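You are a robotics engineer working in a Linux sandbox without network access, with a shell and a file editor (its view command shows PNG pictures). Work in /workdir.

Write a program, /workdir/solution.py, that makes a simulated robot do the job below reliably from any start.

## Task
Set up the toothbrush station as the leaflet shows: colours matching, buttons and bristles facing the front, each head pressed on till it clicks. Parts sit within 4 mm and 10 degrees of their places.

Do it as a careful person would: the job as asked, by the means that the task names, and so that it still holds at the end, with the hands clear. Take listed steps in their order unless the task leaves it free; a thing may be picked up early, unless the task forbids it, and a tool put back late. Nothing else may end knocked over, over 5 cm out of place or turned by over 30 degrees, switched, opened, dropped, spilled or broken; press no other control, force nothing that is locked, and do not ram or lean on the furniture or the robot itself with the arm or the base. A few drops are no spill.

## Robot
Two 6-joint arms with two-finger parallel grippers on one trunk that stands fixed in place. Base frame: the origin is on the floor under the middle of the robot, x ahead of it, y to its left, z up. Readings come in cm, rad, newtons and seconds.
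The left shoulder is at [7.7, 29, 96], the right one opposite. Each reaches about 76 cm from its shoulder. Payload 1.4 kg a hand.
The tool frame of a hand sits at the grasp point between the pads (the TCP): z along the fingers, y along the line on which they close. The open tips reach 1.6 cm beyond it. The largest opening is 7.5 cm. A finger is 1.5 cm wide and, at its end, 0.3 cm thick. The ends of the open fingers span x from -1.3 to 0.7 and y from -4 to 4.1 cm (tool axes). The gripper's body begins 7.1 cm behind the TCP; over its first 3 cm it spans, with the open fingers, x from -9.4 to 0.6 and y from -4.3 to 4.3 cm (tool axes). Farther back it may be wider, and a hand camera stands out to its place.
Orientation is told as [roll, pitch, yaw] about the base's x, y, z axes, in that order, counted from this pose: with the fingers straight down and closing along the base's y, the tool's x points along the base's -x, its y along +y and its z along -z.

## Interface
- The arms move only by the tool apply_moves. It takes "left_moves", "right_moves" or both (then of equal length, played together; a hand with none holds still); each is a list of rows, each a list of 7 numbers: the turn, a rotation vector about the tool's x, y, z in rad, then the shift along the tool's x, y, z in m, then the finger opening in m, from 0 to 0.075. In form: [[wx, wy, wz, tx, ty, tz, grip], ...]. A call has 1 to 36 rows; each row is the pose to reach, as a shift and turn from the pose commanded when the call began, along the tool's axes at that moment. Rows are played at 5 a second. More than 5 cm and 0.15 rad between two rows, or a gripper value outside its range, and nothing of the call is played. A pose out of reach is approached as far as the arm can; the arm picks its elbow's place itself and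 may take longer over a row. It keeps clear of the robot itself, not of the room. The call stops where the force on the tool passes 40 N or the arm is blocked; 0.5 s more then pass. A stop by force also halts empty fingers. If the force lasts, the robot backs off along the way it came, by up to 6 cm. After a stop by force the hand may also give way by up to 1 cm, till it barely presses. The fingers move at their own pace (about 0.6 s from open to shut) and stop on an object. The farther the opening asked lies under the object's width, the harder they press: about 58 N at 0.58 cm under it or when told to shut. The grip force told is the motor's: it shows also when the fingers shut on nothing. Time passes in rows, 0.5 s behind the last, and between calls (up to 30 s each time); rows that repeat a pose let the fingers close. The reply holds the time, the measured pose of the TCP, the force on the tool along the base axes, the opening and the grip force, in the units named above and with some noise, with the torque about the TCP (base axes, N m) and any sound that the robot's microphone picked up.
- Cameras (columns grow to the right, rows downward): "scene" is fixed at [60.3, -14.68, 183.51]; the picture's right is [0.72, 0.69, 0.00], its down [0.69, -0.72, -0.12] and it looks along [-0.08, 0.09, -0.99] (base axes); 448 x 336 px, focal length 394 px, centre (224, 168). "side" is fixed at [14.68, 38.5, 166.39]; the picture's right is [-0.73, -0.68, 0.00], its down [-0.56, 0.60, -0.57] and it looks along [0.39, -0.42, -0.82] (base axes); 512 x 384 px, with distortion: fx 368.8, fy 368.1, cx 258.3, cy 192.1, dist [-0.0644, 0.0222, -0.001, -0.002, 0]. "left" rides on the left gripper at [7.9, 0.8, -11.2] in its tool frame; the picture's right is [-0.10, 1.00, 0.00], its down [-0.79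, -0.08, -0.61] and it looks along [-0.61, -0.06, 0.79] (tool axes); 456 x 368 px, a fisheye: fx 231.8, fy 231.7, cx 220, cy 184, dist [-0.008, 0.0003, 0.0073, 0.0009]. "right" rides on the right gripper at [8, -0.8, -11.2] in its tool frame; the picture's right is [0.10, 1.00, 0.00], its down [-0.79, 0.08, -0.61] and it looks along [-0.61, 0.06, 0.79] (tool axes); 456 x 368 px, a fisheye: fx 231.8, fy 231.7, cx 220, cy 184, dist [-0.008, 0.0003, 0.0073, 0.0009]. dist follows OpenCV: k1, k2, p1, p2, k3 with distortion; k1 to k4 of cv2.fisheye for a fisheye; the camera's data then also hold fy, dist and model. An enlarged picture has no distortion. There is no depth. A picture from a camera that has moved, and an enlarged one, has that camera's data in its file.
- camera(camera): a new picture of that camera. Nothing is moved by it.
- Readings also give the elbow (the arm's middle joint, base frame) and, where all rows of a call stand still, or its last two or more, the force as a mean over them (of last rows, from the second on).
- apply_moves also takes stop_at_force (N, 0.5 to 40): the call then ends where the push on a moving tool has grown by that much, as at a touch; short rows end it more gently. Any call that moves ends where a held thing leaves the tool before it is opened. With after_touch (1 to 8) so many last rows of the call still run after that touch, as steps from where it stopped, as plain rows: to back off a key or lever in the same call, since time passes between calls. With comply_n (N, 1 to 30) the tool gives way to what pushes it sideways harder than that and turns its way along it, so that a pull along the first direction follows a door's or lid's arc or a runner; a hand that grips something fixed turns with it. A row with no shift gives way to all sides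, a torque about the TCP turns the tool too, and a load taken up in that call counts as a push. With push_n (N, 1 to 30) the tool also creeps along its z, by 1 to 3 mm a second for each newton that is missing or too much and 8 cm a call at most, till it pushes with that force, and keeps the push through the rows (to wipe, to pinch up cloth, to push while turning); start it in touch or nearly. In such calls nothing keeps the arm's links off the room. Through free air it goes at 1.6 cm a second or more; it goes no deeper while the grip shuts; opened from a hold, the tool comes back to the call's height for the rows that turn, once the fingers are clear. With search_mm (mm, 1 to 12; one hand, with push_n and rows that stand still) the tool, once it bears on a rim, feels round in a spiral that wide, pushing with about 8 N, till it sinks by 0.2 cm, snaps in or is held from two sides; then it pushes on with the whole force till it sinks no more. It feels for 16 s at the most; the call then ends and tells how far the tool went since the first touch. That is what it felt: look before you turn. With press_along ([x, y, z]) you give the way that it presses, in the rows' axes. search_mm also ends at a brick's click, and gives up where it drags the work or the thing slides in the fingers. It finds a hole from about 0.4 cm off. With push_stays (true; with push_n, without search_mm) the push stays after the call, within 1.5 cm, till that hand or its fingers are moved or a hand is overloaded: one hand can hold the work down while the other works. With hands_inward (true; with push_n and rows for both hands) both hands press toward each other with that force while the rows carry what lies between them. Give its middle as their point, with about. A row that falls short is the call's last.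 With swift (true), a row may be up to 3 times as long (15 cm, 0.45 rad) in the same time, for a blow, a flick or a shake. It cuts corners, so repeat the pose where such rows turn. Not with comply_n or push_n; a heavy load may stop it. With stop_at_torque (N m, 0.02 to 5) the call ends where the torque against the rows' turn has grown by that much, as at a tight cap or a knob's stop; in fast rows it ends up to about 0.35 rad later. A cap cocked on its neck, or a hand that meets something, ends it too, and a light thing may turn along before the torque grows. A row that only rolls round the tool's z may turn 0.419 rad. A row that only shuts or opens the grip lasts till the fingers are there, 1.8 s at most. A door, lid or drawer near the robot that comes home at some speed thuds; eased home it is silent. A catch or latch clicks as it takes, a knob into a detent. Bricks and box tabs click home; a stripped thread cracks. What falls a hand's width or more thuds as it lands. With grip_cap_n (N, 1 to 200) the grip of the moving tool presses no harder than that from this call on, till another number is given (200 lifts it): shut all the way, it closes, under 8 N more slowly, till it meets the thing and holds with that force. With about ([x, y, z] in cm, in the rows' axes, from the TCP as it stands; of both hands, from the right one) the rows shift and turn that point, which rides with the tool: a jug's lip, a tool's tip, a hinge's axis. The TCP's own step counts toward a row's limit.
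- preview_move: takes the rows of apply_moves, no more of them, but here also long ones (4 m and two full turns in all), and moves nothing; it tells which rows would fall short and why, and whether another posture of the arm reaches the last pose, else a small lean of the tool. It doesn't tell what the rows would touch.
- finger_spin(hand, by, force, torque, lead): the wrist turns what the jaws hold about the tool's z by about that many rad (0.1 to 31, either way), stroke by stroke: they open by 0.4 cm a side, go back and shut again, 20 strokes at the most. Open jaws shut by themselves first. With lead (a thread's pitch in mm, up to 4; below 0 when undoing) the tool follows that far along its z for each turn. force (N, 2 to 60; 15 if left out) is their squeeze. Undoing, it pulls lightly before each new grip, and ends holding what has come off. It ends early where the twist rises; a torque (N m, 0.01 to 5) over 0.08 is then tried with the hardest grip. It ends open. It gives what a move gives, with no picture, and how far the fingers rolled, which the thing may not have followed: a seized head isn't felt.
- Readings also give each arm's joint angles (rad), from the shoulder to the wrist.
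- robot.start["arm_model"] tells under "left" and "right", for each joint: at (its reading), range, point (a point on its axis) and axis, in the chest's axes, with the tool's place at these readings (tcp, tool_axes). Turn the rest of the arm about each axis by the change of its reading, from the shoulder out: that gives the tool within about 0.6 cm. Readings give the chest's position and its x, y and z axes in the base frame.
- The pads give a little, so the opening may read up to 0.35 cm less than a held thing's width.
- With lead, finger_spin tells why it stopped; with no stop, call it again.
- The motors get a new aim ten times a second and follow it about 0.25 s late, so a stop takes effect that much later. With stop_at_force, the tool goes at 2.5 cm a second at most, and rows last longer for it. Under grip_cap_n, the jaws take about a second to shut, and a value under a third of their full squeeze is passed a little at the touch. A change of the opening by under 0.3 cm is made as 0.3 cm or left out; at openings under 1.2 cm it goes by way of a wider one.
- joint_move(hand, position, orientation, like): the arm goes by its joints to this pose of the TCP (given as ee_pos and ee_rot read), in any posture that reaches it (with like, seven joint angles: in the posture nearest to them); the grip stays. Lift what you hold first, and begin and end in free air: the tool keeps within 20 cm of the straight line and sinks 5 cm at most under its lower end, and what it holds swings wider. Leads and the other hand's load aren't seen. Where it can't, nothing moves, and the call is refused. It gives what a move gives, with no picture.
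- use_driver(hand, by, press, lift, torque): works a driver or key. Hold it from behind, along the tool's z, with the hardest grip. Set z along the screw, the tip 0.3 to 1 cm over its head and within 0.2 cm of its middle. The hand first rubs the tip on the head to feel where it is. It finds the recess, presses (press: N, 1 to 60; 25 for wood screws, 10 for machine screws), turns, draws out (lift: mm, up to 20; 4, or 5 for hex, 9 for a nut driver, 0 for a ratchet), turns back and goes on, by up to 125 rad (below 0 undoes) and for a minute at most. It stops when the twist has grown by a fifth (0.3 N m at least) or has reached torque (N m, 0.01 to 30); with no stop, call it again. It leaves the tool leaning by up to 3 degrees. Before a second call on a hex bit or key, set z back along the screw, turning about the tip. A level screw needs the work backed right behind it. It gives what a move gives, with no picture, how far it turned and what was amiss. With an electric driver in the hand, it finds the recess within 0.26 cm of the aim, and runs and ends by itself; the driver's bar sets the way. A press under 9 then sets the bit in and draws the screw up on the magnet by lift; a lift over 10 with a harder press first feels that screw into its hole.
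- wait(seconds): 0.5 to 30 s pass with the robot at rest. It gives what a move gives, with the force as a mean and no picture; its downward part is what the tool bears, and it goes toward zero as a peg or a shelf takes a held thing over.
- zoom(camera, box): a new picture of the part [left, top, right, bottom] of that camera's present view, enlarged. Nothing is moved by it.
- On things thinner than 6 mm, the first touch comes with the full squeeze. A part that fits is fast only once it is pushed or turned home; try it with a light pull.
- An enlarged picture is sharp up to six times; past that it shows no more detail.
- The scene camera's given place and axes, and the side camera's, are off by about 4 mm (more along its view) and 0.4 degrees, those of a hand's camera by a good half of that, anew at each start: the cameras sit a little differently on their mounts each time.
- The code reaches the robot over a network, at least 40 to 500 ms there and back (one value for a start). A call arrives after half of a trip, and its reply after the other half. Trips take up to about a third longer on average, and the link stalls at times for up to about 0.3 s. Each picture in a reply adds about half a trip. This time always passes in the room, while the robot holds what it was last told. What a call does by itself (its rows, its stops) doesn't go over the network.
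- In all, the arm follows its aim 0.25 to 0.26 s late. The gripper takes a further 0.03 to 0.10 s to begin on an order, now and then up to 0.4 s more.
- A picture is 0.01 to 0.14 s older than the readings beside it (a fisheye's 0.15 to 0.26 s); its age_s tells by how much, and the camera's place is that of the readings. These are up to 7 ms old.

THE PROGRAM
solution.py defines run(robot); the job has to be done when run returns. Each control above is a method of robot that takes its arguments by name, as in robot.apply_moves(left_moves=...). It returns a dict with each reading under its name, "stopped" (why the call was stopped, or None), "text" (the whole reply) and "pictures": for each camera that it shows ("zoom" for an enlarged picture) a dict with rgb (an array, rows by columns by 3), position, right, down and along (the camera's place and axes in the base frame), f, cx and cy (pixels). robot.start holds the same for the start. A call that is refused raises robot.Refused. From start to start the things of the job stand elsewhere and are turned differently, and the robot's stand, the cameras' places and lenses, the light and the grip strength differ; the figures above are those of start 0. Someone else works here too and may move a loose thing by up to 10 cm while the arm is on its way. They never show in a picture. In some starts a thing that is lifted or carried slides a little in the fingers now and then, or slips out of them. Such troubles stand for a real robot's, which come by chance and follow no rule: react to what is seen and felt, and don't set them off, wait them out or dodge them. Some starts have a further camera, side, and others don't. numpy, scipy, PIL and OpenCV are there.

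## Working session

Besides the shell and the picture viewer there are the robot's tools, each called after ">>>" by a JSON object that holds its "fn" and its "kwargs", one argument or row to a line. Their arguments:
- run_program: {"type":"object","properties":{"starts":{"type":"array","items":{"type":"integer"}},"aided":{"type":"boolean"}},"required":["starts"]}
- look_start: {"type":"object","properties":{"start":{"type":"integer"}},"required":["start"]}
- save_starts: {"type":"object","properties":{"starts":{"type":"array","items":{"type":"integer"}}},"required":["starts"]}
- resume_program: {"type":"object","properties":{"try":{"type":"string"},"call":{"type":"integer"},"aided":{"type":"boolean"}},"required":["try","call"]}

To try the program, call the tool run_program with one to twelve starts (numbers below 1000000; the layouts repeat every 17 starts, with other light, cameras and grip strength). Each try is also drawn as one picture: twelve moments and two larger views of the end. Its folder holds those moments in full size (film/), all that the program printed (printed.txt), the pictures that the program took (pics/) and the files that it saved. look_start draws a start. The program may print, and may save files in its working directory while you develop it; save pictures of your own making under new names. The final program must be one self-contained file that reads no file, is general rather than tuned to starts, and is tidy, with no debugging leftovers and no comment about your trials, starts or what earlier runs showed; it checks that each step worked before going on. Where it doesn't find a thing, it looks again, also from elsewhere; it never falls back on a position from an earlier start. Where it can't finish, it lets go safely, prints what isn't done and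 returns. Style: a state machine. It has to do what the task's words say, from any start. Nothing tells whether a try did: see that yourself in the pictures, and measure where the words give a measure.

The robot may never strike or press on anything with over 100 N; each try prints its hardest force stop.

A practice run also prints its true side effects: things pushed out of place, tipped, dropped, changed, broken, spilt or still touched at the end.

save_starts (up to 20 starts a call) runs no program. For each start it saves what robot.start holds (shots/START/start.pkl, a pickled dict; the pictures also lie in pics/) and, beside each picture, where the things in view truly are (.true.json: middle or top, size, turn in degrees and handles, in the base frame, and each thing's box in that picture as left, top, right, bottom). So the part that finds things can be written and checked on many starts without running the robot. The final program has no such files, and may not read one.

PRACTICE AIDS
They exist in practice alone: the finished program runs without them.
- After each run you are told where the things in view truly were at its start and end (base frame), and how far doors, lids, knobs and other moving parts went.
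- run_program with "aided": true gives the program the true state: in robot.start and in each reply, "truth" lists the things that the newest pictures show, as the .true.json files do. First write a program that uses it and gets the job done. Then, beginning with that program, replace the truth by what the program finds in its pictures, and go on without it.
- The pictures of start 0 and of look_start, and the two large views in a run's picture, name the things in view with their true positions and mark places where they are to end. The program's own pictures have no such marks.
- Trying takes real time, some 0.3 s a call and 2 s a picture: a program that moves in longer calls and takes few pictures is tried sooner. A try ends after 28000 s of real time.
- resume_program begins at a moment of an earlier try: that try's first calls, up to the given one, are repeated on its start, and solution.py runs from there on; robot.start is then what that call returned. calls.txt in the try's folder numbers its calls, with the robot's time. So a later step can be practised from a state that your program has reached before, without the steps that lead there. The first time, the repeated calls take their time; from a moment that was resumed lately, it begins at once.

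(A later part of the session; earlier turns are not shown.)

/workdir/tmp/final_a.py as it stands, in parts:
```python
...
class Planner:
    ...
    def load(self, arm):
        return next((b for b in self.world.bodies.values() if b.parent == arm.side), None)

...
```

```bash
cd /workdir && cat > bt2.py <<'E'
import pickle,numpy as np
np.set_printoptions(precision=2,suppress=True,linewidth=200)
D=pickle.load(open('tmp/bt0.pkl','rb'))+pickle.load(open('tmp/bt1.pkl','rb'))
spins=np.arange(-45,46,3); print(len(D))
rows=[]
for r in D:
    s=np.array([.5,.5,-.7])@r['parts']; s[r['face']<0.2]=0; k=s.argmax()
    rows.append((r['own'],r['face'][15],r['face'][k],s[k],spins[k],r['need'],r['hid'][k]))
R=np.array(rows,float)
for own in(1,0):
  print('own',own)
  for lo,hi in((-1,0.2),(0.2,0.4),(0.4,0.55),(0.55,0.7),(0.7,0.8),(0.8,0.9),(0.9,1.01)):
    k=(R[:,0]==own)&(R[:,1]>=lo)&(R[:,1]<hi); g=k&(R[:,3]>0.04); err=abs(R[g,4]-R[g,5])
    if k.any(): print(' face %.2f-%.2f n%d scored%d'%(lo,hi,k.sum(),g.sum()),'err pct',np.percentile(err,[50,90,100]) if g.any() else '', 'need>7:',(abs(R[k,5])>7).sum(),'applied',(g&(abs(R[:,4])>7)).sum())
print('--- applied or needed')
for r,x in zip(D,R):
    if (x[3]>0.04 and abs(x[4])>7 and x[0]) or abs(x[5])>9: print(r['run'],r['n'],r['st'],'own' if r['own'] else 'oth','face %.2f %.2f score %.3f spin %d need %.0f hid %d'%tuple(x[1:]),'doubt %.1f'%r['doubt'])
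E
python3 bt2.py
```

```text
843
own 1
 face -1.00-0.20 n14 scored1 err pct [0.29 0.29 0.29] need>7: 3 applied 1
 face 0.20-0.40 n23 scored5 err pct [7.22 7.79 8.03] need>7: 3 applied 2
 face 0.40-0.55 n17 scored12 err pct [2.81 7.67 9.09] need>7: 1 applied 0
 face 0.55-0.70 n47 scored44 err pct [ 1.86  7.1  16.37] need>7: 27 applied 27
 face 0.70-0.80 n4 scored3 err pct [0.32 0.75 0.85] need>7: 3 applied 2
 face 0.80-0.90 n52 scored51 err pct [1.41 3.73 7.86] need>7: 5 applied 6
 face 0.90-1.01 n353 scored352 err pct [1.21 3.43 7.11] need>7: 16 applied 25
own 0
 face -1.00-0.20 n53 scored0 err pct  need>7: 2 applied 0
 face 0.20-0.40 n164 scored2 err pct [7.93 8.08 8.11] need>7: 10 applied 0
 face 0.40-0.55 n34 scored6 err pct [4.68 5.74 5.93] need>7: 0 applied 0
 face 0.55-0.70 n39 scored12 err pct [2.1  3.51 3.91] need>7: 24 applied 1
 face 0.70-0.80 n14 scored14 err pct [2.57 8.9  9.81] need>7: 1 applied 3
 face 0.80-0.90 n17 scored15 err pct [1.05 7.52 7.93] need>7: 2 applied 4
 face 0.90-1.01 n12 scored12 err pct [1.26 1.75 2.1 ] need>7: 1 applied 1
--- applied or needed
26:7 193 FETCH own face 0.97 1.00 score 0.147 spin 12 need 11 hid 0 doubt 3.3
26:7 194 ALIGN own face 0.96 1.00 score 0.121 spin 15 need 16 hid 0 doubt 1.0
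26:7 195 ALIGN oth face 0.30 0.15 score 0.000 spin 9 need 16 hid 1 doubt 0.8
27:53 112 ALIGN own face 0.90 0.94 score 0.100 spin -9 need -4 hid 0 doubt 3.2
28:67 99 ALIGN own face 0.80 0.99 score 0.037 spin 45 need 45 hid 0 doubt 2.9
28:77 110 FETCH own face 0.63 0.92 score 0.099 spin -30 need -25 hid 0 doubt 3.2
28:77 111 ALIGN own face 0.68 0.90 score 0.128 spin -24 need -21 hid 0 doubt 1.3
28:77 112 ALIGN oth face 0.68 -0.01 score 0.000 spin -45 need -21 hid 1 doubt 1.0
28:77 113 ALIGN own face 0.68 0.90 score 0.146 spin -24 need -21 hid 0 doubt 0.9
28:77 114 ALIGN oth face 0.66 -0.02 score 0.000 spin -45 need -21 hid 1 doubt 0.8
28:77 115 ALIGN own face 0.67 0.88 score 0.152 spin -21 need -21 hid 0 doubt 0.8
28:77 116 ALIGN oth face 0.66 0.27 score 0.005 spin -27 need -22 hid 1 doubt 0.7
28:77 117 ALIGN own face 0.67 0.87 score 0.138 spin -21 need -22 hid 0 doubt 0.7
28:77 118 ALIGN oth face 0.64 0.25 score 0.001 spin -27 need -22 hid 1 doubt 0.6
28:77 119 ALIGN own face 0.67 0.87 score 0.133 spin -21 need -22 hid 0 doubt 0.7
28:77 120 ALIGN oth face 0.65 -0.03 score 0.000 spin -45 need -22 hid 1 doubt 0.6
28:77 121 ALIGN own face 0.67 0.87 score 0.131 spin -21 need -23 hid 0 doubt 0.6
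28:77 122 ALIGN oth face 0.65 0.21 score 0.004 spin -30 need -23 hid 1 doubt 0.6
28:77 123 ALIGN own face 0.66 0.89 score 0.126 spin -24 need -23 hid 0 doubt 0.6
28:77 124 ALIGN oth face 0.65 -0.04 score 0.000 spin -45 need -23 hid 1 doubt 0.6
28:77 125 ALIGN own face 0.66 0.89 score 0.123 spin -24 need -23 hid 0 doubt 0.6
28:77 126 ALIGN oth face 0.65 0.22 score 0.007 spin -30 need -23 hid 1 doubt 0.6
28:77 127 ALIGN own face 0.66 0.89 score 0.123 spin -24 need -24 hid 0 doubt 0.6
28:77 128 ALIGN oth face 0.66 0.22 score 0.016 spin -30 need -25 hid 1 doubt 0.6
28:77 129 ALIGN own face 0.66 0.89 score 0.126 spin -24 need -24 hid 0 doubt 0.6
28:77 130 ALIGN oth face 0.65 0.21 score 0.007 spin -30 need -24 hid 1 doubt 0.6
28:77 131 ALIGN own face 0.66 0.89 score 0.132 spin -24 need -24 hid 0 doubt 0.5
28:77 132 ALIGN oth face 0.65 0.21 score 0.016 spin -30 need -24 hid 1 doubt 0.5
28:77 133 ALIGN own face 0.66 0.88 score 0.124 spin -24 need -24 hid 0 doubt 0.6
28:77 134 ALIGN oth face 0.61 -0.11 score 0.000 spin -45 need -24 hid 1 doubt 0.6
28:77 135 ALIGN own face 0.66 0.89 score 0.125 spin -24 need -24 hid 0 doubt 0.6
28:77 136 ALIGN oth face 0.62 -0.11 score 0.000 spin -45 need -24 hid 1 doubt 0.5
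28:77 137 ALIGN own face 0.66 0.88 score 0.133 spin -24 need -24 hid 0 doubt 0.5
28:77 138 ALIGN oth face 0.61 -0.12 score 0.000 spin -45 need -24 hid 1 doubt 0.5
28:77 139 ALIGN own face 0.66 0.89 score 0.123 spin -24 need -25 hid 0 doubt 0.6
28:77 140 ALIGN oth face 0.60 -0.13 score 0.000 spin -45 need -25 hid 1 doubt 0.6
28:77 141 ALIGN own face 0.66 0.89 score 0.134 spin -24 need -25 hid 0 doubt 0.6
28:77 142 ALIGN oth face 0.61 -0.12 score 0.000 spin -45 need -25 hid 1 doubt 0.6
28:77 143 ALIGN own face 0.66 0.89 score 0.130 spin -24 need -25 hid 0 doubt 0.5
28:77 144 ALIGN oth face 0.61 -0.12 score 0.000 spin -45 need -25 hid 1 doubt 0.5
28:77 145 ALIGN own face 0.66 0.89 score 0.110 spin -24 need -25 hid 0 doubt 0.6
28:77 146 ALIGN oth face 0.61 -0.11 score 0.000 spin -45 need -25 hid 1 doubt 0.6
28:77 147 ALIGN own face 0.66 0.90 score 0.114 spin -27 need -25 hid 0 doubt 0.6
28:77 148 ALIGN oth face 0.61 -0.11 score 0.000 spin -45 need -25 hid 1 doubt 0.6
28:77 149 ALIGN own face 0.66 0.91 score 0.114 spin -27 need -25 hid 0 doubt 0.6
28:77 150 ALIGN oth face 0.62 -0.11 score 0.000 spin -45 need -25 hid 1 doubt 0.6
28:77 151 ALIGN own face 0.66 0.90 score 0.119 spin -27 need -25 hid 0 doubt 0.6
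28:77 152 ALIGN oth face 0.62 -0.11 score 0.000 spin -45 need -25 hid 1 doubt 0.6
28:77 153 ALIGN own face 0.66 0.90 score 0.124 spin -27 need -25 hid 0 doubt 0.6
28:77 154 ALIGN oth face 0.61 -0.11 score 0.000 spin -45 need -25 hid 1 doubt 0.6
28:77 155 ALIGN own face 0.67 0.91 score 0.104 spin -27 need -25 hid 0 doubt 0.7
28:77 156 ALIGN oth face 0.63 -0.10 score 0.000 spin -45 need -25 hid 1 doubt 0.6
28:77 157 ALIGN own face 0.66 0.90 score 0.131 spin -27 need -25 hid 0 doubt 0.6
28:77 158 ALIGN oth face 0.62 -0.10 score 0.000 spin -45 need -25 hid 1 doubt 0.6
29:68 116 FETCH own face 0.97 0.94 score 0.115 spin -27 need -23 hid 0 doubt 3.2
29:68 150 ALIGN oth face 0.92 0.97 score 0.164 spin -27 need -28 hid 0 doubt 2.9
29:68 166 FETCH own face 0.92 0.95 score 0.098 spin 24 need 25 hid 0 doubt 3.3
29:68 167 ALIGN own face 0.91 0.95 score 0.116 spin 24 need 26 hid 0 doubt 3.0
29:68 168 ALIGN oth face 0.27 0.17 score 0.000 spin 6 need 26 hid 1 doubt 2.9
29:68 169 ALIGN own face 0.93 0.96 score 0.112 spin 24 need 25 hid 0 doubt 2.5
29:68 170 ALIGN oth face 0.25 0.20 score 0.000 spin 3 need 24 hid 1 doubt 2.4
29:68 171 ALIGN own face 0.94 0.96 score 0.102 spin 24 need 24 hid 0 doubt 2.3
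29:68 172 ALIGN oth face 0.30 0.20 score 0.000 spin 6 need 24 hid 1 doubt 2.3
29:68 173 ALIGN own face 0.94 0.95 score 0.109 spin 24 need 24 hid 0 doubt 2.2
29:68 174 ALIGN oth face 0.28 0.17 score 0.000 spin 6 need 22 hid 1 doubt 2.1
29:76 108 FETCH own face 0.62 -0.07 score 0.000 spin -45 need -22 hid 0 doubt 3.4
29:76 109 ALIGN own face 0.61 -0.08 score 0.000 spin -45 need -21 hid 0 doubt 3.3
29:76 110 ALIGN oth face 0.81 0.93 score 0.169 spin -18 need -16 hid 0 doubt 3.0
29:76 111 ALIGN own face 0.55 -0.16 score 0.000 spin -45 need -16 hid 0 doubt 2.9
29:76 112 ALIGN oth face 0.80 0.91 score 0.179 spin -15 need -14 hid 0 doubt 2.7
29:76 121 FETCH own face 0.86 0.95 score 0.102 spin 21 need 24 hid 0 doubt 3.2
29:76 122 ALIGN own face 0.86 0.95 score 0.090 spin 21 need 22 hid 0 doubt 3.0
29:76 123 ALIGN oth face 0.23 0.18 score 0.000 spin 3 need 20 hid 1 doubt 2.8
29:76 124 ALIGN own face 0.88 0.95 score 0.103 spin 18 need 21 hid 0 doubt 2.6
29:76 125 ALIGN oth face 0.25 0.15 score 0.000 spin 6 need 19 hid 1 doubt 2.5
29:76 126 ALIGN own face 0.89 0.95 score 0.091 spin 18 need 19 hid 0 doubt 2.3
29:76 127 ALIGN oth face 0.27 0.18 score 0.000 spin 6 need 18 hid 1 doubt 2.3
30:89 102 FETCH own face 0.39 0.57 score 0.046 spin 12 need 4 hid 0 doubt 3.6
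31:100 100 FETCH own face 0.87 0.82 score -0.004 spin -45 need 44 hid 0 doubt 3.9
31:94 98 FETCH own face -0.07 0.61 score 0.111 spin -42 need -42 hid 0 doubt 4.1
26:8 303 ALIGN own face 0.99 0.99 score 0.122 spin -9 need -6 hid 0 doubt 0.8
27:57 104 ALIGN own face 0.92 0.97 score 0.136 spin -9 need -8 hid 0 doubt 1.0
27:57 106 ALIGN own face 0.93 0.97 score 0.138 spin -9 need -8 hid 0 doubt 0.8
27:59 137 FETCH own face 0.97 0.99 score 0.166 spin 9 need 10 hid 0 doubt 3.6
27:59 138 ALIGN own face 0.95 0.97 score 0.149 spin 12 need 9 hid 0 doubt 3.6
27:66 149 ALIGN own face 0.96 0.98 score 0.107 spin -9 need -6 hid 0 doubt 0.6
27:66 151 ALIGN own face 0.96 0.98 score 0.109 spin -9 need -5 hid 0 doubt 0.5
27:66 153 ALIGN own face 0.96 0.98 score 0.110 spin -9 need -5 hid 0 doubt 0.5
28:68 141 ALIGN own face 0.93 0.95 score 0.101 spin -9 need -6 hid 0 doubt 0.9
28:68 149 ALIGN own face 0.98 1.00 score 0.119 spin -9 need -3 hid 0 doubt 1.0
28:70 120 FETCH own face 0.89 0.94 score 0.079 spin -9 need -1 hid 0 doubt 3.3
28:72 113 FETCH own face 0.59 0.78 score 0.074 spin 15 need -1 hid 0 doubt 3.5
28:76 150 ALIGN own face 0.93 0.92 score 0.091 spin -9 need -6 hid 0 doubt 0.7
28:78 104 FETCH own face 0.56 0.68 score 0.074 spin 9 need 0 hid 0 doubt 3.5
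28:78 123 ALIGN own face 0.99 1.00 score 0.110 spin -9 need -4 hid 0 doubt 0.8
29:73 92 FETCH own face 0.76 0.94 score 0.177 spin -24 need -24 hid 0 doubt 3.2
29:73 102 FETCH own face 0.97 0.96 score 0.123 spin 24 need 26 hid 0 doubt 3.3
29:73 103 ALIGN own face 0.97 0.95 score 0.145 spin 27 need 27 hid 0 doubt 2.9
29:73 104 ALIGN oth face -0.11 -0.78 score 0.000 spin -45 need 27 hid 1 doubt 2.9
29:73 105 ALIGN own face 0.97 0.95 score 0.149 spin 27 need 27 hid 0 doubt 2.7
29:73 106 ALIGN oth face -0.10 -0.77 score 0.000 spin -45 need 27 hid 1 doubt 2.7
29:77 93 FETCH own face 0.22 0.66 score 0.073 spin -30 need -28 hid 0 doubt 4.1
29:77 105 FETCH own face 0.80 0.96 score 0.121 spin 21 need 22 hid 0 doubt 3.2
30:84 113 ALIGN own face 0.16 0.32 score 0.004 spin -45 need -175 hid 0 doubt 3.2
30:84 117 ALIGN own face 0.13 0.20 score 0.000 spin -15 need -176 hid 0 doubt 2.8
30:90 127 ALIGN own face 0.97 0.99 score 0.128 spin -9 need -5 hid 0 doubt 2.5
31:95 119 FETCH own face 0.99 1.00 score 0.146 spin -9 need -3 hid 0 doubt 3.2
```

```bash
cd /workdir && cat >> bt2.py <<'E'
print('--- other camera, scored')
for r,x in zip(D,R):
    if not x[0] and x[3]>0.03: print(r['run'],r['n'],'face %.2f %.2f score %.3f spin %d need %.0f hid %d'%tuple(x[1:]),'q %.2f/%d'%(r['q'],r['cnt']))
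print('--- own, not scored or side-on')
for r,x in zip(D,R):
    if x[0] and (x[3]<0.04 or x[1]<0.7) and r['run']!='28:77': print(r['run'],r['n'],r['st'][0],'face %.2f %.2f score %.3f spin %d need %.0f'%tuple(x[1:6]),'q %.2f/%d'%(r['q'],r['cnt']))
E
python3 bt2.py | sed -n '/other camera/,$p'; awk '/plan head-.* y-60/{p=1} p&&/^v|^==|held|misfit|grip_cap/{print} p&&/== INSERT/{exit}' runs/031_start100/log.txt | cut -c1-230
```

```text
--- other camera, scored
27:60 95 face 0.80 0.85 score 0.055 spin 6 need 0 hid 0 q 0.81/108
27:60 97 face 0.79 0.84 score 0.078 spin 6 need -2 hid 0 q 0.89/96
28:67 88 face 0.65 0.65 score 0.083 spin 0 need 1 hid 1 q 0.90/106
28:67 90 face 0.64 0.64 score 0.096 spin 0 need -1 hid 1 q 0.94/101
29:68 148 face 0.95 0.96 score 0.186 spin 3 need 2 hid 0 q 0.95/110
29:68 150 face 0.92 0.97 score 0.164 spin -27 need -28 hid 0 q 0.78/82
29:68 158 face 0.95 0.95 score 0.181 spin -3 need -3 hid 0 q 0.93/116
29:68 160 face 0.95 0.94 score 0.193 spin -3 need -3 hid 0 q 0.94/124
29:76 110 face 0.81 0.93 score 0.169 spin -18 need -16 hid 0 q 0.95/113
29:76 112 face 0.80 0.91 score 0.179 spin -15 need -14 hid 0 q 0.95/120
30:79 203 face 0.99 1.00 score 0.196 spin 3 need 1 hid 0 q 0.90/109
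30:79 205 face 0.99 0.99 score 0.207 spin 3 need 1 hid 0 q 0.91/108
30:79 207 face 0.98 0.98 score 0.213 spin 0 need 0 hid 0 q 0.89/102
30:89 104 face 0.70 0.70 score 0.180 spin 0 need -3 hid 0 q 0.92/113
30:89 106 face 0.65 0.65 score 0.166 spin 0 need -3 hid 0 q 0.96/109
30:89 114 face 0.81 0.90 score 0.077 spin -12 need -4 hid 0 q 0.86/90
30:89 116 face 0.81 0.88 score 0.084 spin -9 need -1 hid 0 q 0.92/95
31:100 104 face 0.76 0.72 score 0.210 spin -3 need -0 hid 0 q 0.95/110
31:100 106 face 0.76 0.73 score 0.215 spin -3 need -1 hid 0 q 0.96/112
31:84 95 face 0.83 0.80 score 0.034 spin -3 need -6 hid 0 q 0.83/103
31:84 97 face 0.77 0.71 score 0.058 spin -6 need -5 hid 0 q 0.87/119
31:94 100 face 0.68 0.60 score 0.136 spin -6 need -4 hid 0 q 0.94/95
31:94 102 face 0.64 0.56 score 0.134 spin -6 need -2 hid 1 q 0.97/109
31:94 126 face 0.46 0.36 score 0.111 spin 6 need 0 hid 0 q 0.88/107
31:94 128 face 0.47 0.38 score 0.118 spin 6 need 0 hid 0 q 0.89/109
31:96 131 face 0.53 0.44 score 0.073 spin -6 need -2 hid 1 q 0.92/99
31:96 133 face 0.48 0.39 score 0.094 spin -6 need -2 hid 0 q 0.96/106
26:1 283 face 0.96 0.96 score 0.193 spin 3 need 1 hid 0 q 0.95/125
26:1 285 face 0.95 0.95 score 0.193 spin 0 need 1 hid 0 q 0.96/134
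26:8 188 face 0.88 0.88 score 0.193 spin 0 need 0 hid 0 q 0.98/118
26:8 190 face 0.89 0.87 score 0.192 spin 3 need 2 hid 0 q 0.99/120
26:8 192 face 0.88 0.86 score 0.187 spin 3 need 2 hid 0 q 0.98/114
26:8 194 face 0.88 0.85 score 0.197 spin 3 need 2 hid 0 q 0.95/121
27:59 119 face 0.94 0.94 score 0.184 spin 0 need 2 hid 0 q 0.98/116
27:59 121 face 0.94 0.94 score 0.191 spin 0 need 2 hid 0 q 0.93/123
27:59 123 face 0.94 0.92 score 0.202 spin 3 need 1 hid 0 q 0.96/111
27:62 128 face 0.51 0.51 score 0.115 spin 0 need 2 hid 0 q 0.98/97
27:62 130 face 0.48 0.44 score 0.127 spin -3 need 2 hid 0 q 0.93/103
27:66 136 face 0.77 0.80 score 0.167 spin 3 need 2 hid 0 q 0.91/118
27:66 138 face 0.77 0.74 score 0.180 spin -3 need -2 hid 0 q 0.99/117
28:72 105 face 0.75 0.71 score 0.167 spin 3 need 2 hid 0 q 0.97/110
28:72 107 face 0.77 0.70 score 0.191 spin 6 need 2 hid 0 q 0.96/99
28:72 115 face 0.66 0.62 score 0.096 spin 3 need 1 hid 1 q 0.96/103
28:72 117 face 0.65 0.61 score 0.100 spin 3 need 1 hid 1 q 0.94/104
28:76 135 face 0.86 0.80 score 0.169 spin 6 need 6 hid 0 q 0.94/110
28:76 137 face 0.88 0.86 score 0.157 spin 3 need 3 hid 0 q 0.95/111
28:76 139 face 0.88 0.88 score 0.168 spin 0 need 2 hid 0 q 0.90/115
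28:78 106 face 0.63 0.63 score 0.100 spin 0 need 1 hid 1 q 0.96/95
28:78 108 face 0.64 0.56 score 0.117 spin 6 need 3 hid 1 q 0.98/101
30:80 123 face 0.82 0.67 score 0.213 spin 15 need 8 hid 0 q 0.80/122
30:80 125 face 0.80 0.74 score 0.194 spin 6 need 4 hid 0 q 0.99/102
30:80 127 face 0.80 0.75 score 0.192 spin 6 need 4 hid 0 q 0.96/102
30:80 129 face 0.80 0.75 score 0.188 spin 6 need 4 hid 0 q 0.97/109
30:86 115 face 0.34 0.24 score 0.074 spin -6 need 2 hid 0 q 0.87/87
30:86 117 face 0.32 0.22 score 0.043 spin -6 need 2 hid 0 q 0.82/94
31:101 91 face 0.64 0.56 score 0.042 spin -6 need -5 hid 0 q 0.94/93
31:101 93 face 0.61 0.48 score 0.049 spin -9 need -5 hid 0 q 0.86/107
31:93 106 face 0.87 0.84 score 0.211 spin 3 need 3 hid 0 q 0.96/110
31:93 108 face 0.87 0.84 score 0.212 spin 3 need 3 hid 0 q 0.96/119
31:95 97 face 0.80 0.93 score 0.034 spin -18 need -1 hid 0 q 0.84/86
31:95 99 face 0.78 0.85 score 0.052 spin -9 need 0 hid 0 q 0.79/99
31:95 101 face 0.77 0.85 score 0.058 spin -9 need 1 hid 0 q 0.80/102
31:95 103 face 0.77 0.83 score 0.057 spin -6 need 1 hid 0 q 0.80/103
--- own, not scored or side-on
27:60 93 F face 0.61 0.65 score 0.108 spin -3 need -0 q 0.98/60
27:60 94 A face 0.61 0.65 score 0.101 spin -3 need -0 q 0.98/44
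27:60 96 A face 0.59 0.59 score 0.111 spin 0 need -2 q 0.96/48
28:67 86 F face 0.57 0.57 score 0.048 spin 0 need -0 q 0.96/51
28:67 87 A face 0.59 0.55 score 0.131 spin 3 need 1 q 0.98/54
28:67 89 A face 0.57 0.53 score 0.115 spin 3 need -1 q 0.98/51
28:67 99 A face 0.80 0.99 score 0.037 spin 45 need 45 q 0.95/37
28:67 103 A face 0.96 0.77 score 0.018 spin 24 need -9 q 0.72/58
29:68 147 A face -0.03 -0.57 score 0.000 spin -45 need 2 q 0.87/47
29:68 149 A face -0.04 -0.58 score 0.000 spin -45 need 2 q 0.79/29
29:68 157 A face -0.06 -0.62 score 0.000 spin -45 need -3 q 0.89/36
29:68 159 A face -0.06 -0.62 score 0.000 spin -45 need -3 q 0.97/40
29:76 108 F face 0.62 -0.07 score 0.000 spin -45 need -22 q 0.88/50
29:76 109 A face 0.61 -0.08 score 0.000 spin -45 need -21 q 1.00/43
29:76 111 A face 0.55 -0.16 score 0.000 spin -45 need -16 q 1.00/49
30:79 202 A face -0.06 -0.48 score 0.000 spin -45 need 1 q 0.83/64
30:79 204 A face -0.06 -0.48 score 0.000 spin -45 need 1 q 0.97/68
30:79 206 A face -0.05 -0.48 score 0.000 spin -45 need 0 q 0.97/68
30:89 102 F face 0.39 0.57 score 0.046 spin 12 need 4 q 0.98/50
30:89 103 A face 0.52 0.44 score 0.013 spin -6 need -5 q 1.00/45
30:89 105 A face 0.50 0.41 score 0.012 spin -6 need -3 q 1.00/51
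30:89 115 A face 0.54 0.50 score 0.069 spin -3 need -3 q 0.96/54
31:100 100 F face 0.87 0.82 score -0.004 spin -45 need 44 q 0.83/64
31:100 103 A face 0.45 0.17 score 0.000 spin 18 need 1 q 1.00/42
31:100 105 A face 0.45 0.16 score 0.000 spin 18 need 1 q 0.98/44
31:84 93 F face 0.58 0.58 score 0.106 spin 0 need -1 q 1.00/50
31:84 94 A face 0.53 0.53 score 0.042 spin 0 need -3 q 0.86/44
31:84 96 A face 0.52 0.57 score 0.082 spin -3 need -5 q 0.96/54
31:94 98 F face -0.07 0.61 score 0.111 spin -42 need -42 q 0.98/49
31:94 99 A face 0.57 0.57 score 0.106 spin 0 need -7 q 1.00/44
31:94 101 A face 0.64 0.56 score 0.088 spin 6 need -1 q 1.00/48
26:1 221 F face -0.06 -0.66 score 0.000 spin -45 need -2 q 0.96/77
26:1 282 A face -0.11 -0.61 score 0.000 spin -45 need 2 q 0.94/50
26:1 284 A face -0.08 -0.59 score 0.000 spin -45 need 1 q 0.92/51
26:8 186 F face 0.30 -0.43 score 0.000 spin -45 need -0 q 0.98/56
26:8 187 A face 0.31 -0.43 score 0.000 spin -45 need -0 q 0.95/40
26:8 189 A face 0.27 -0.46 score 0.000 spin -45 need 2 q 0.98/44
26:8 191 A face 0.27 -0.46 score 0.000 spin -45 need 2 q 0.95/39
26:8 193 A face 0.27 -0.46 score 0.000 spin -45 need 2 q 0.98/44
27:55 130 F face 0.26 0.45 score 0.008 spin 12 need 4 q 0.94/64
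27:59 117 F face 0.27 -0.46 score 0.000 spin -45 need 2 q 0.94/49
27:59 118 A face 0.28 -0.45 score 0.000 spin -45 need 2 q 0.97/37
27:59 120 A face 0.29 -0.44 score 0.000 spin -45 need 2 q 0.98/42
27:59 122 A face 0.29 -0.44 score 0.000 spin -45 need 1 q 0.95/44
27:66 134 F face 0.46 0.50 score 0.055 spin -3 need 0 q 1.00/58
27:66 135 A face 0.47 0.43 score 0.047 spin 3 need 0 q 1.00/41
27:66 137 A face 0.44 0.40 score 0.048 spin 3 need -2 q 1.00/42
28:72 103 F face 0.42 0.42 score 0.094 spin 0 need 2 q 0.98/53
28:72 104 A face 0.40 0.35 score 0.054 spin -3 need 4 q 1.00/49
28:72 106 A face 0.43 0.34 score 0.060 spin -6 need 2 q 1.00/51
28:72 113 F face 0.59 0.78 score 0.074 spin 15 need -1 q 0.80/44
28:72 114 A face 0.58 0.49 score 0.091 spin -6 need 1 q 1.00/47
28:72 116 A face 0.56 0.48 score 0.101 spin -6 need 1 q 1.00/50
28:76 133 F face 0.27 0.45 score 0.008 spin 12 need 7 q 0.98/48
28:76 134 A face 0.26 -0.47 score 0.000 spin -45 need 8 q 1.00/43
28:76 136 A face 0.34 -0.39 score 0.000 spin -45 need 3 q 1.00/49
28:76 138 A face 0.35 -0.38 score 0.000 spin -45 need 2 q 0.98/48
28:78 104 F face 0.56 0.68 score 0.074 spin 9 need 0 q 0.86/51
28:78 105 A face 0.55 0.46 score 0.094 spin -6 need 1 q 1.00/47
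28:78 107 A face 0.53 0.44 score 0.104 spin -6 need 3 q 1.00/51
29:77 93 F face 0.22 0.66 score 0.073 spin -30 need -28 q 0.94/53
29:77 94 A face 0.62 0.62 score 0.110 spin 0 need -0 q 0.98/59
29:77 96 A face 0.62 0.62 score 0.127 spin 0 need -2 q 0.98/59
29:77 98 A face 0.63 0.59 score 0.109 spin 3 need -1 q 1.00/60
30:80 121 F face 0.43 0.43 score 0.046 spin 0 need 2 q 1.00/53
30:80 122 A face 0.37 -0.36 score 0.000 spin -45 need 6 q 0.96/51
30:80 124 A face 0.38 0.38 score 0.068 spin 0 need 5 q 1.00/51
30:80 126 A face 0.39 0.34 score 0.080 spin -3 need 4 q 1.00/47
30:80 128 A face 0.39 0.35 score 0.076 spin -3 need 4 q 1.00/47
30:84 112 F face -0.16 -0.31 score 0.000 spin -45 need 6 q 0.84/116
30:84 113 A face 0.16 0.32 score 0.004 spin -45 need -175 q 0.82/50
30:84 117 A face 0.13 0.20 score 0.000 spin -15 need -176 q 0.59/68
31:101 89 F face 0.59 0.63 score 0.030 spin -3 need -1 q 0.96/53
31:101 90 A face 0.55 0.55 score 0.045 spin 0 need -4 q 0.94/49
31:101 92 A face 0.55 0.59 score 0.079 spin -3 need -5 q 0.84/51
31:93 104 F face 0.28 -0.45 score 0.000 spin -45 need 4 q 1.00/52
31:93 105 A face 0.27 -0.45 score 0.000 spin -45 need 4 q 1.00/41
31:93 107 A face 0.28 -0.44 score 0.000 spin -45 need 4 q 1.00/48
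31:95 96 A face 0.57 0.65 score 0.082 spin 6 need -1 q 0.77/44
== FETCH #455 head-t cpu124 real810
v098 #458 l f751 hand 0.12 0.22 board:0.98/2/49 *head-t:0.91/2/155 timer:0.92/3/36 head-p:0.95/3/81 head-t d[-0.1 -0.   0.1] T[ 2 -1  0] yaw 3/4 tilt 0/0
v099 #462 l f614 hand 0.17 0.12 board:1.00/0/13 *head-t:0.83/4/156 head-p:0.98/1/55 head-t d[-0.2  0.  -0. ] T[ 1 -1  0] yaw 3/4 tilt 0/0
  #466 t745 l n2 d0.00 g0.00 {'grip_cap_n': 200} [ 45.59 -25.53  79.1 ] F [ 3.1 -2.9 -0.2] op 1.26 51.7  {'head pan, tilt': [0.028, 1.025]} 
v100 #469 l f573 hand 0.26 0.16 board:1.00/3/33 *head-t:0.88/4/66 beaker:1.00/3/42 timer:1.00/3/17 head-p:0.96/3/110 head-t d[-9.3 11.1 -3.9] T[-7 12 -2] yaw 5/4 tilt 19/3
   held [ 0.07 -0.09  2.93] planned [-0.71  1.24  3.  ] [-15.79  -7.89   0.15]
== CARRY #469 head-t cpu126 real823
== ALIGN #471 head-t cpu126 real829
v101 #473 l f434 hand 0.04 0.04 *tH:0.97/1/36 *head-t:0.97/2/34 pH:0.94/1/32 yH:1.00/1/26 ring-t:0.74/2/23 ring-p:1.00/1/16 head-p:0.94/1/17 head-t d[  7.2 -12.9   7.3] T[3 0 1] yaw 3/0 tilt 20/18 tH d[-0. -0.  0.] T[ 0 -1  1] yaw
v102 #474 r f676 hand 0.14 0.09 *tH:1.00/2/30 *head-t:0.95/2/112 pH:0.88/1/26 ring-t:1.00/2/21 ring-p:1.00/1/23 head-t d[ 0.1 -0.4 -0. ] T[2 0 1] yaw 2/0 tilt 18/18 tH d[-0. -0. -0.] T[ 0 -1  1] yaw 0/0 tilt 0/0
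   misfit [ 2.39  4.37 17.51] [ 12.13 -20.56  43.67] doubt 0.38  True
== CARRY #474 head-t cpu128 real834
== ALIGN #476 head-t cpu128 real837
v103 #478 l f524 hand 0.12 0.14 *tH:1.00/1/29 *head-t:1.00/1/42 pH:0.97/1/35 yH:0.94/1/33 ring-t:0.96/3/23 ring-p:1.00/1/18 ring-y:0.87/1/15 head-p:0.97/1/35 head-t d[0.2 1.6 0.7] T[ 3 -1  1] yaw -1/0 tilt 1/1 tH d[ 0.  0. -0.] T[
v104 #479 r f659 hand 0.08 0.10 *tH:1.00/1/28 *head-t:0.96/2/112 pH:0.92/1/25 ring-t:1.00/1/22 ring-p:1.00/1/15 head-t d[ 0.  -0.2 -0.1] T[ 3 -1  1] yaw 0/0 tilt 0/1 tH d[-0.  0. -0.] T[ 0 -1  1] yaw 0/0 tilt 0/0
v105 #482 l f537 hand 0.07 0.07 *tH:0.97/2/31 *head-t:0.98/1/44 pH:1.00/2/38 yH:1.00/1/30 ring-t:1.00/1/23 ring-p:1.00/1/17 ring-y:0.86/1/14 head-p:0.94/1/35 head-t d[ 0.4  0.6 -0.1] T[2 0 1] yaw -1/0 tilt 0/1 tH d[ 0. -0.  0.] T[
v106 #483 r f677 hand 0.01 0.03 *tH:0.96/1/27 *head-t:0.96/1/112 pH:0.92/0/25 ring-t:1.00/1/23 ring-p:1.00/1/14 head-t d[-0.  -0.1 -0.1] T[2 0 1] yaw -0/-1 tilt 0/1 tH d[-0. -0. -0.] T[ 0 -1  1] yaw 0/0 tilt 0/0
   misfit [0.14 3.25 0.34] [ 1.15 -0.69 32.48] doubt 0.27  True
== INSERT #483 head-t cpu130 real849
```

```bash
cd /workdir; ls; wc -l src/*
```

```text
a1.py
a1b.py
a2.py
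a3.py
a4.py
a5.py
a6.py
a7.py
a8.py
al.py
bi.py
bt.py
bt2.py
build.py
c1.py
c2.py
c3.py
cov.py
cr.py
dev.py
ds.py
dstat.py
dstat2.py
e.py
e_cal.py
e_zoom.py
ed.py
el.py
endv.py
f1.py
fl.py
fq.py
g1.py
g2.py
g3.py
g4.py
h1.py
h2.py
h3.py
h4.py
h5.py
hy.py
hy2.py
hy3.py
hy4.py
hy5.py
k1.py
k2.py
k3.py
kin.py
ld.py
lg.sh
lib.py
log.txt
mem.py
mkexp.py
mont.py
offline.py
pics
pl1.py
pl2.py
pl3.py
pl4.py
pl5.py
pl6.py
pl7.py
pl8.py
r1.py
rect.py
replay.py
runs
seq.py
shots
slid.py
slides.py
sm.py
sn.py
solution.py
src
start0
sv.py
sv2.py
sv3.py
t1.py
t2.py
t3.py
t4.py
tmp
tt.py
v0.py
x1.py
x2.py
x3.py
x4.py
x5.py
xdrop.py
xlib.py
xspin.py
yw.py
yw2.py
yw3.py
z1.py
   190 src/p1_math.py
   308 src/p2_shapes.py
   176 src/p3_picture.py
   220 src/p4_arm.py
   391 src/p5_world.py
   345 src/p6_plan.py
   205 src/p7_rig.py
   294 src/p8_scout.py
   155 src/p9_skills.py
   398 src/pa_task.py
  2682 total
```

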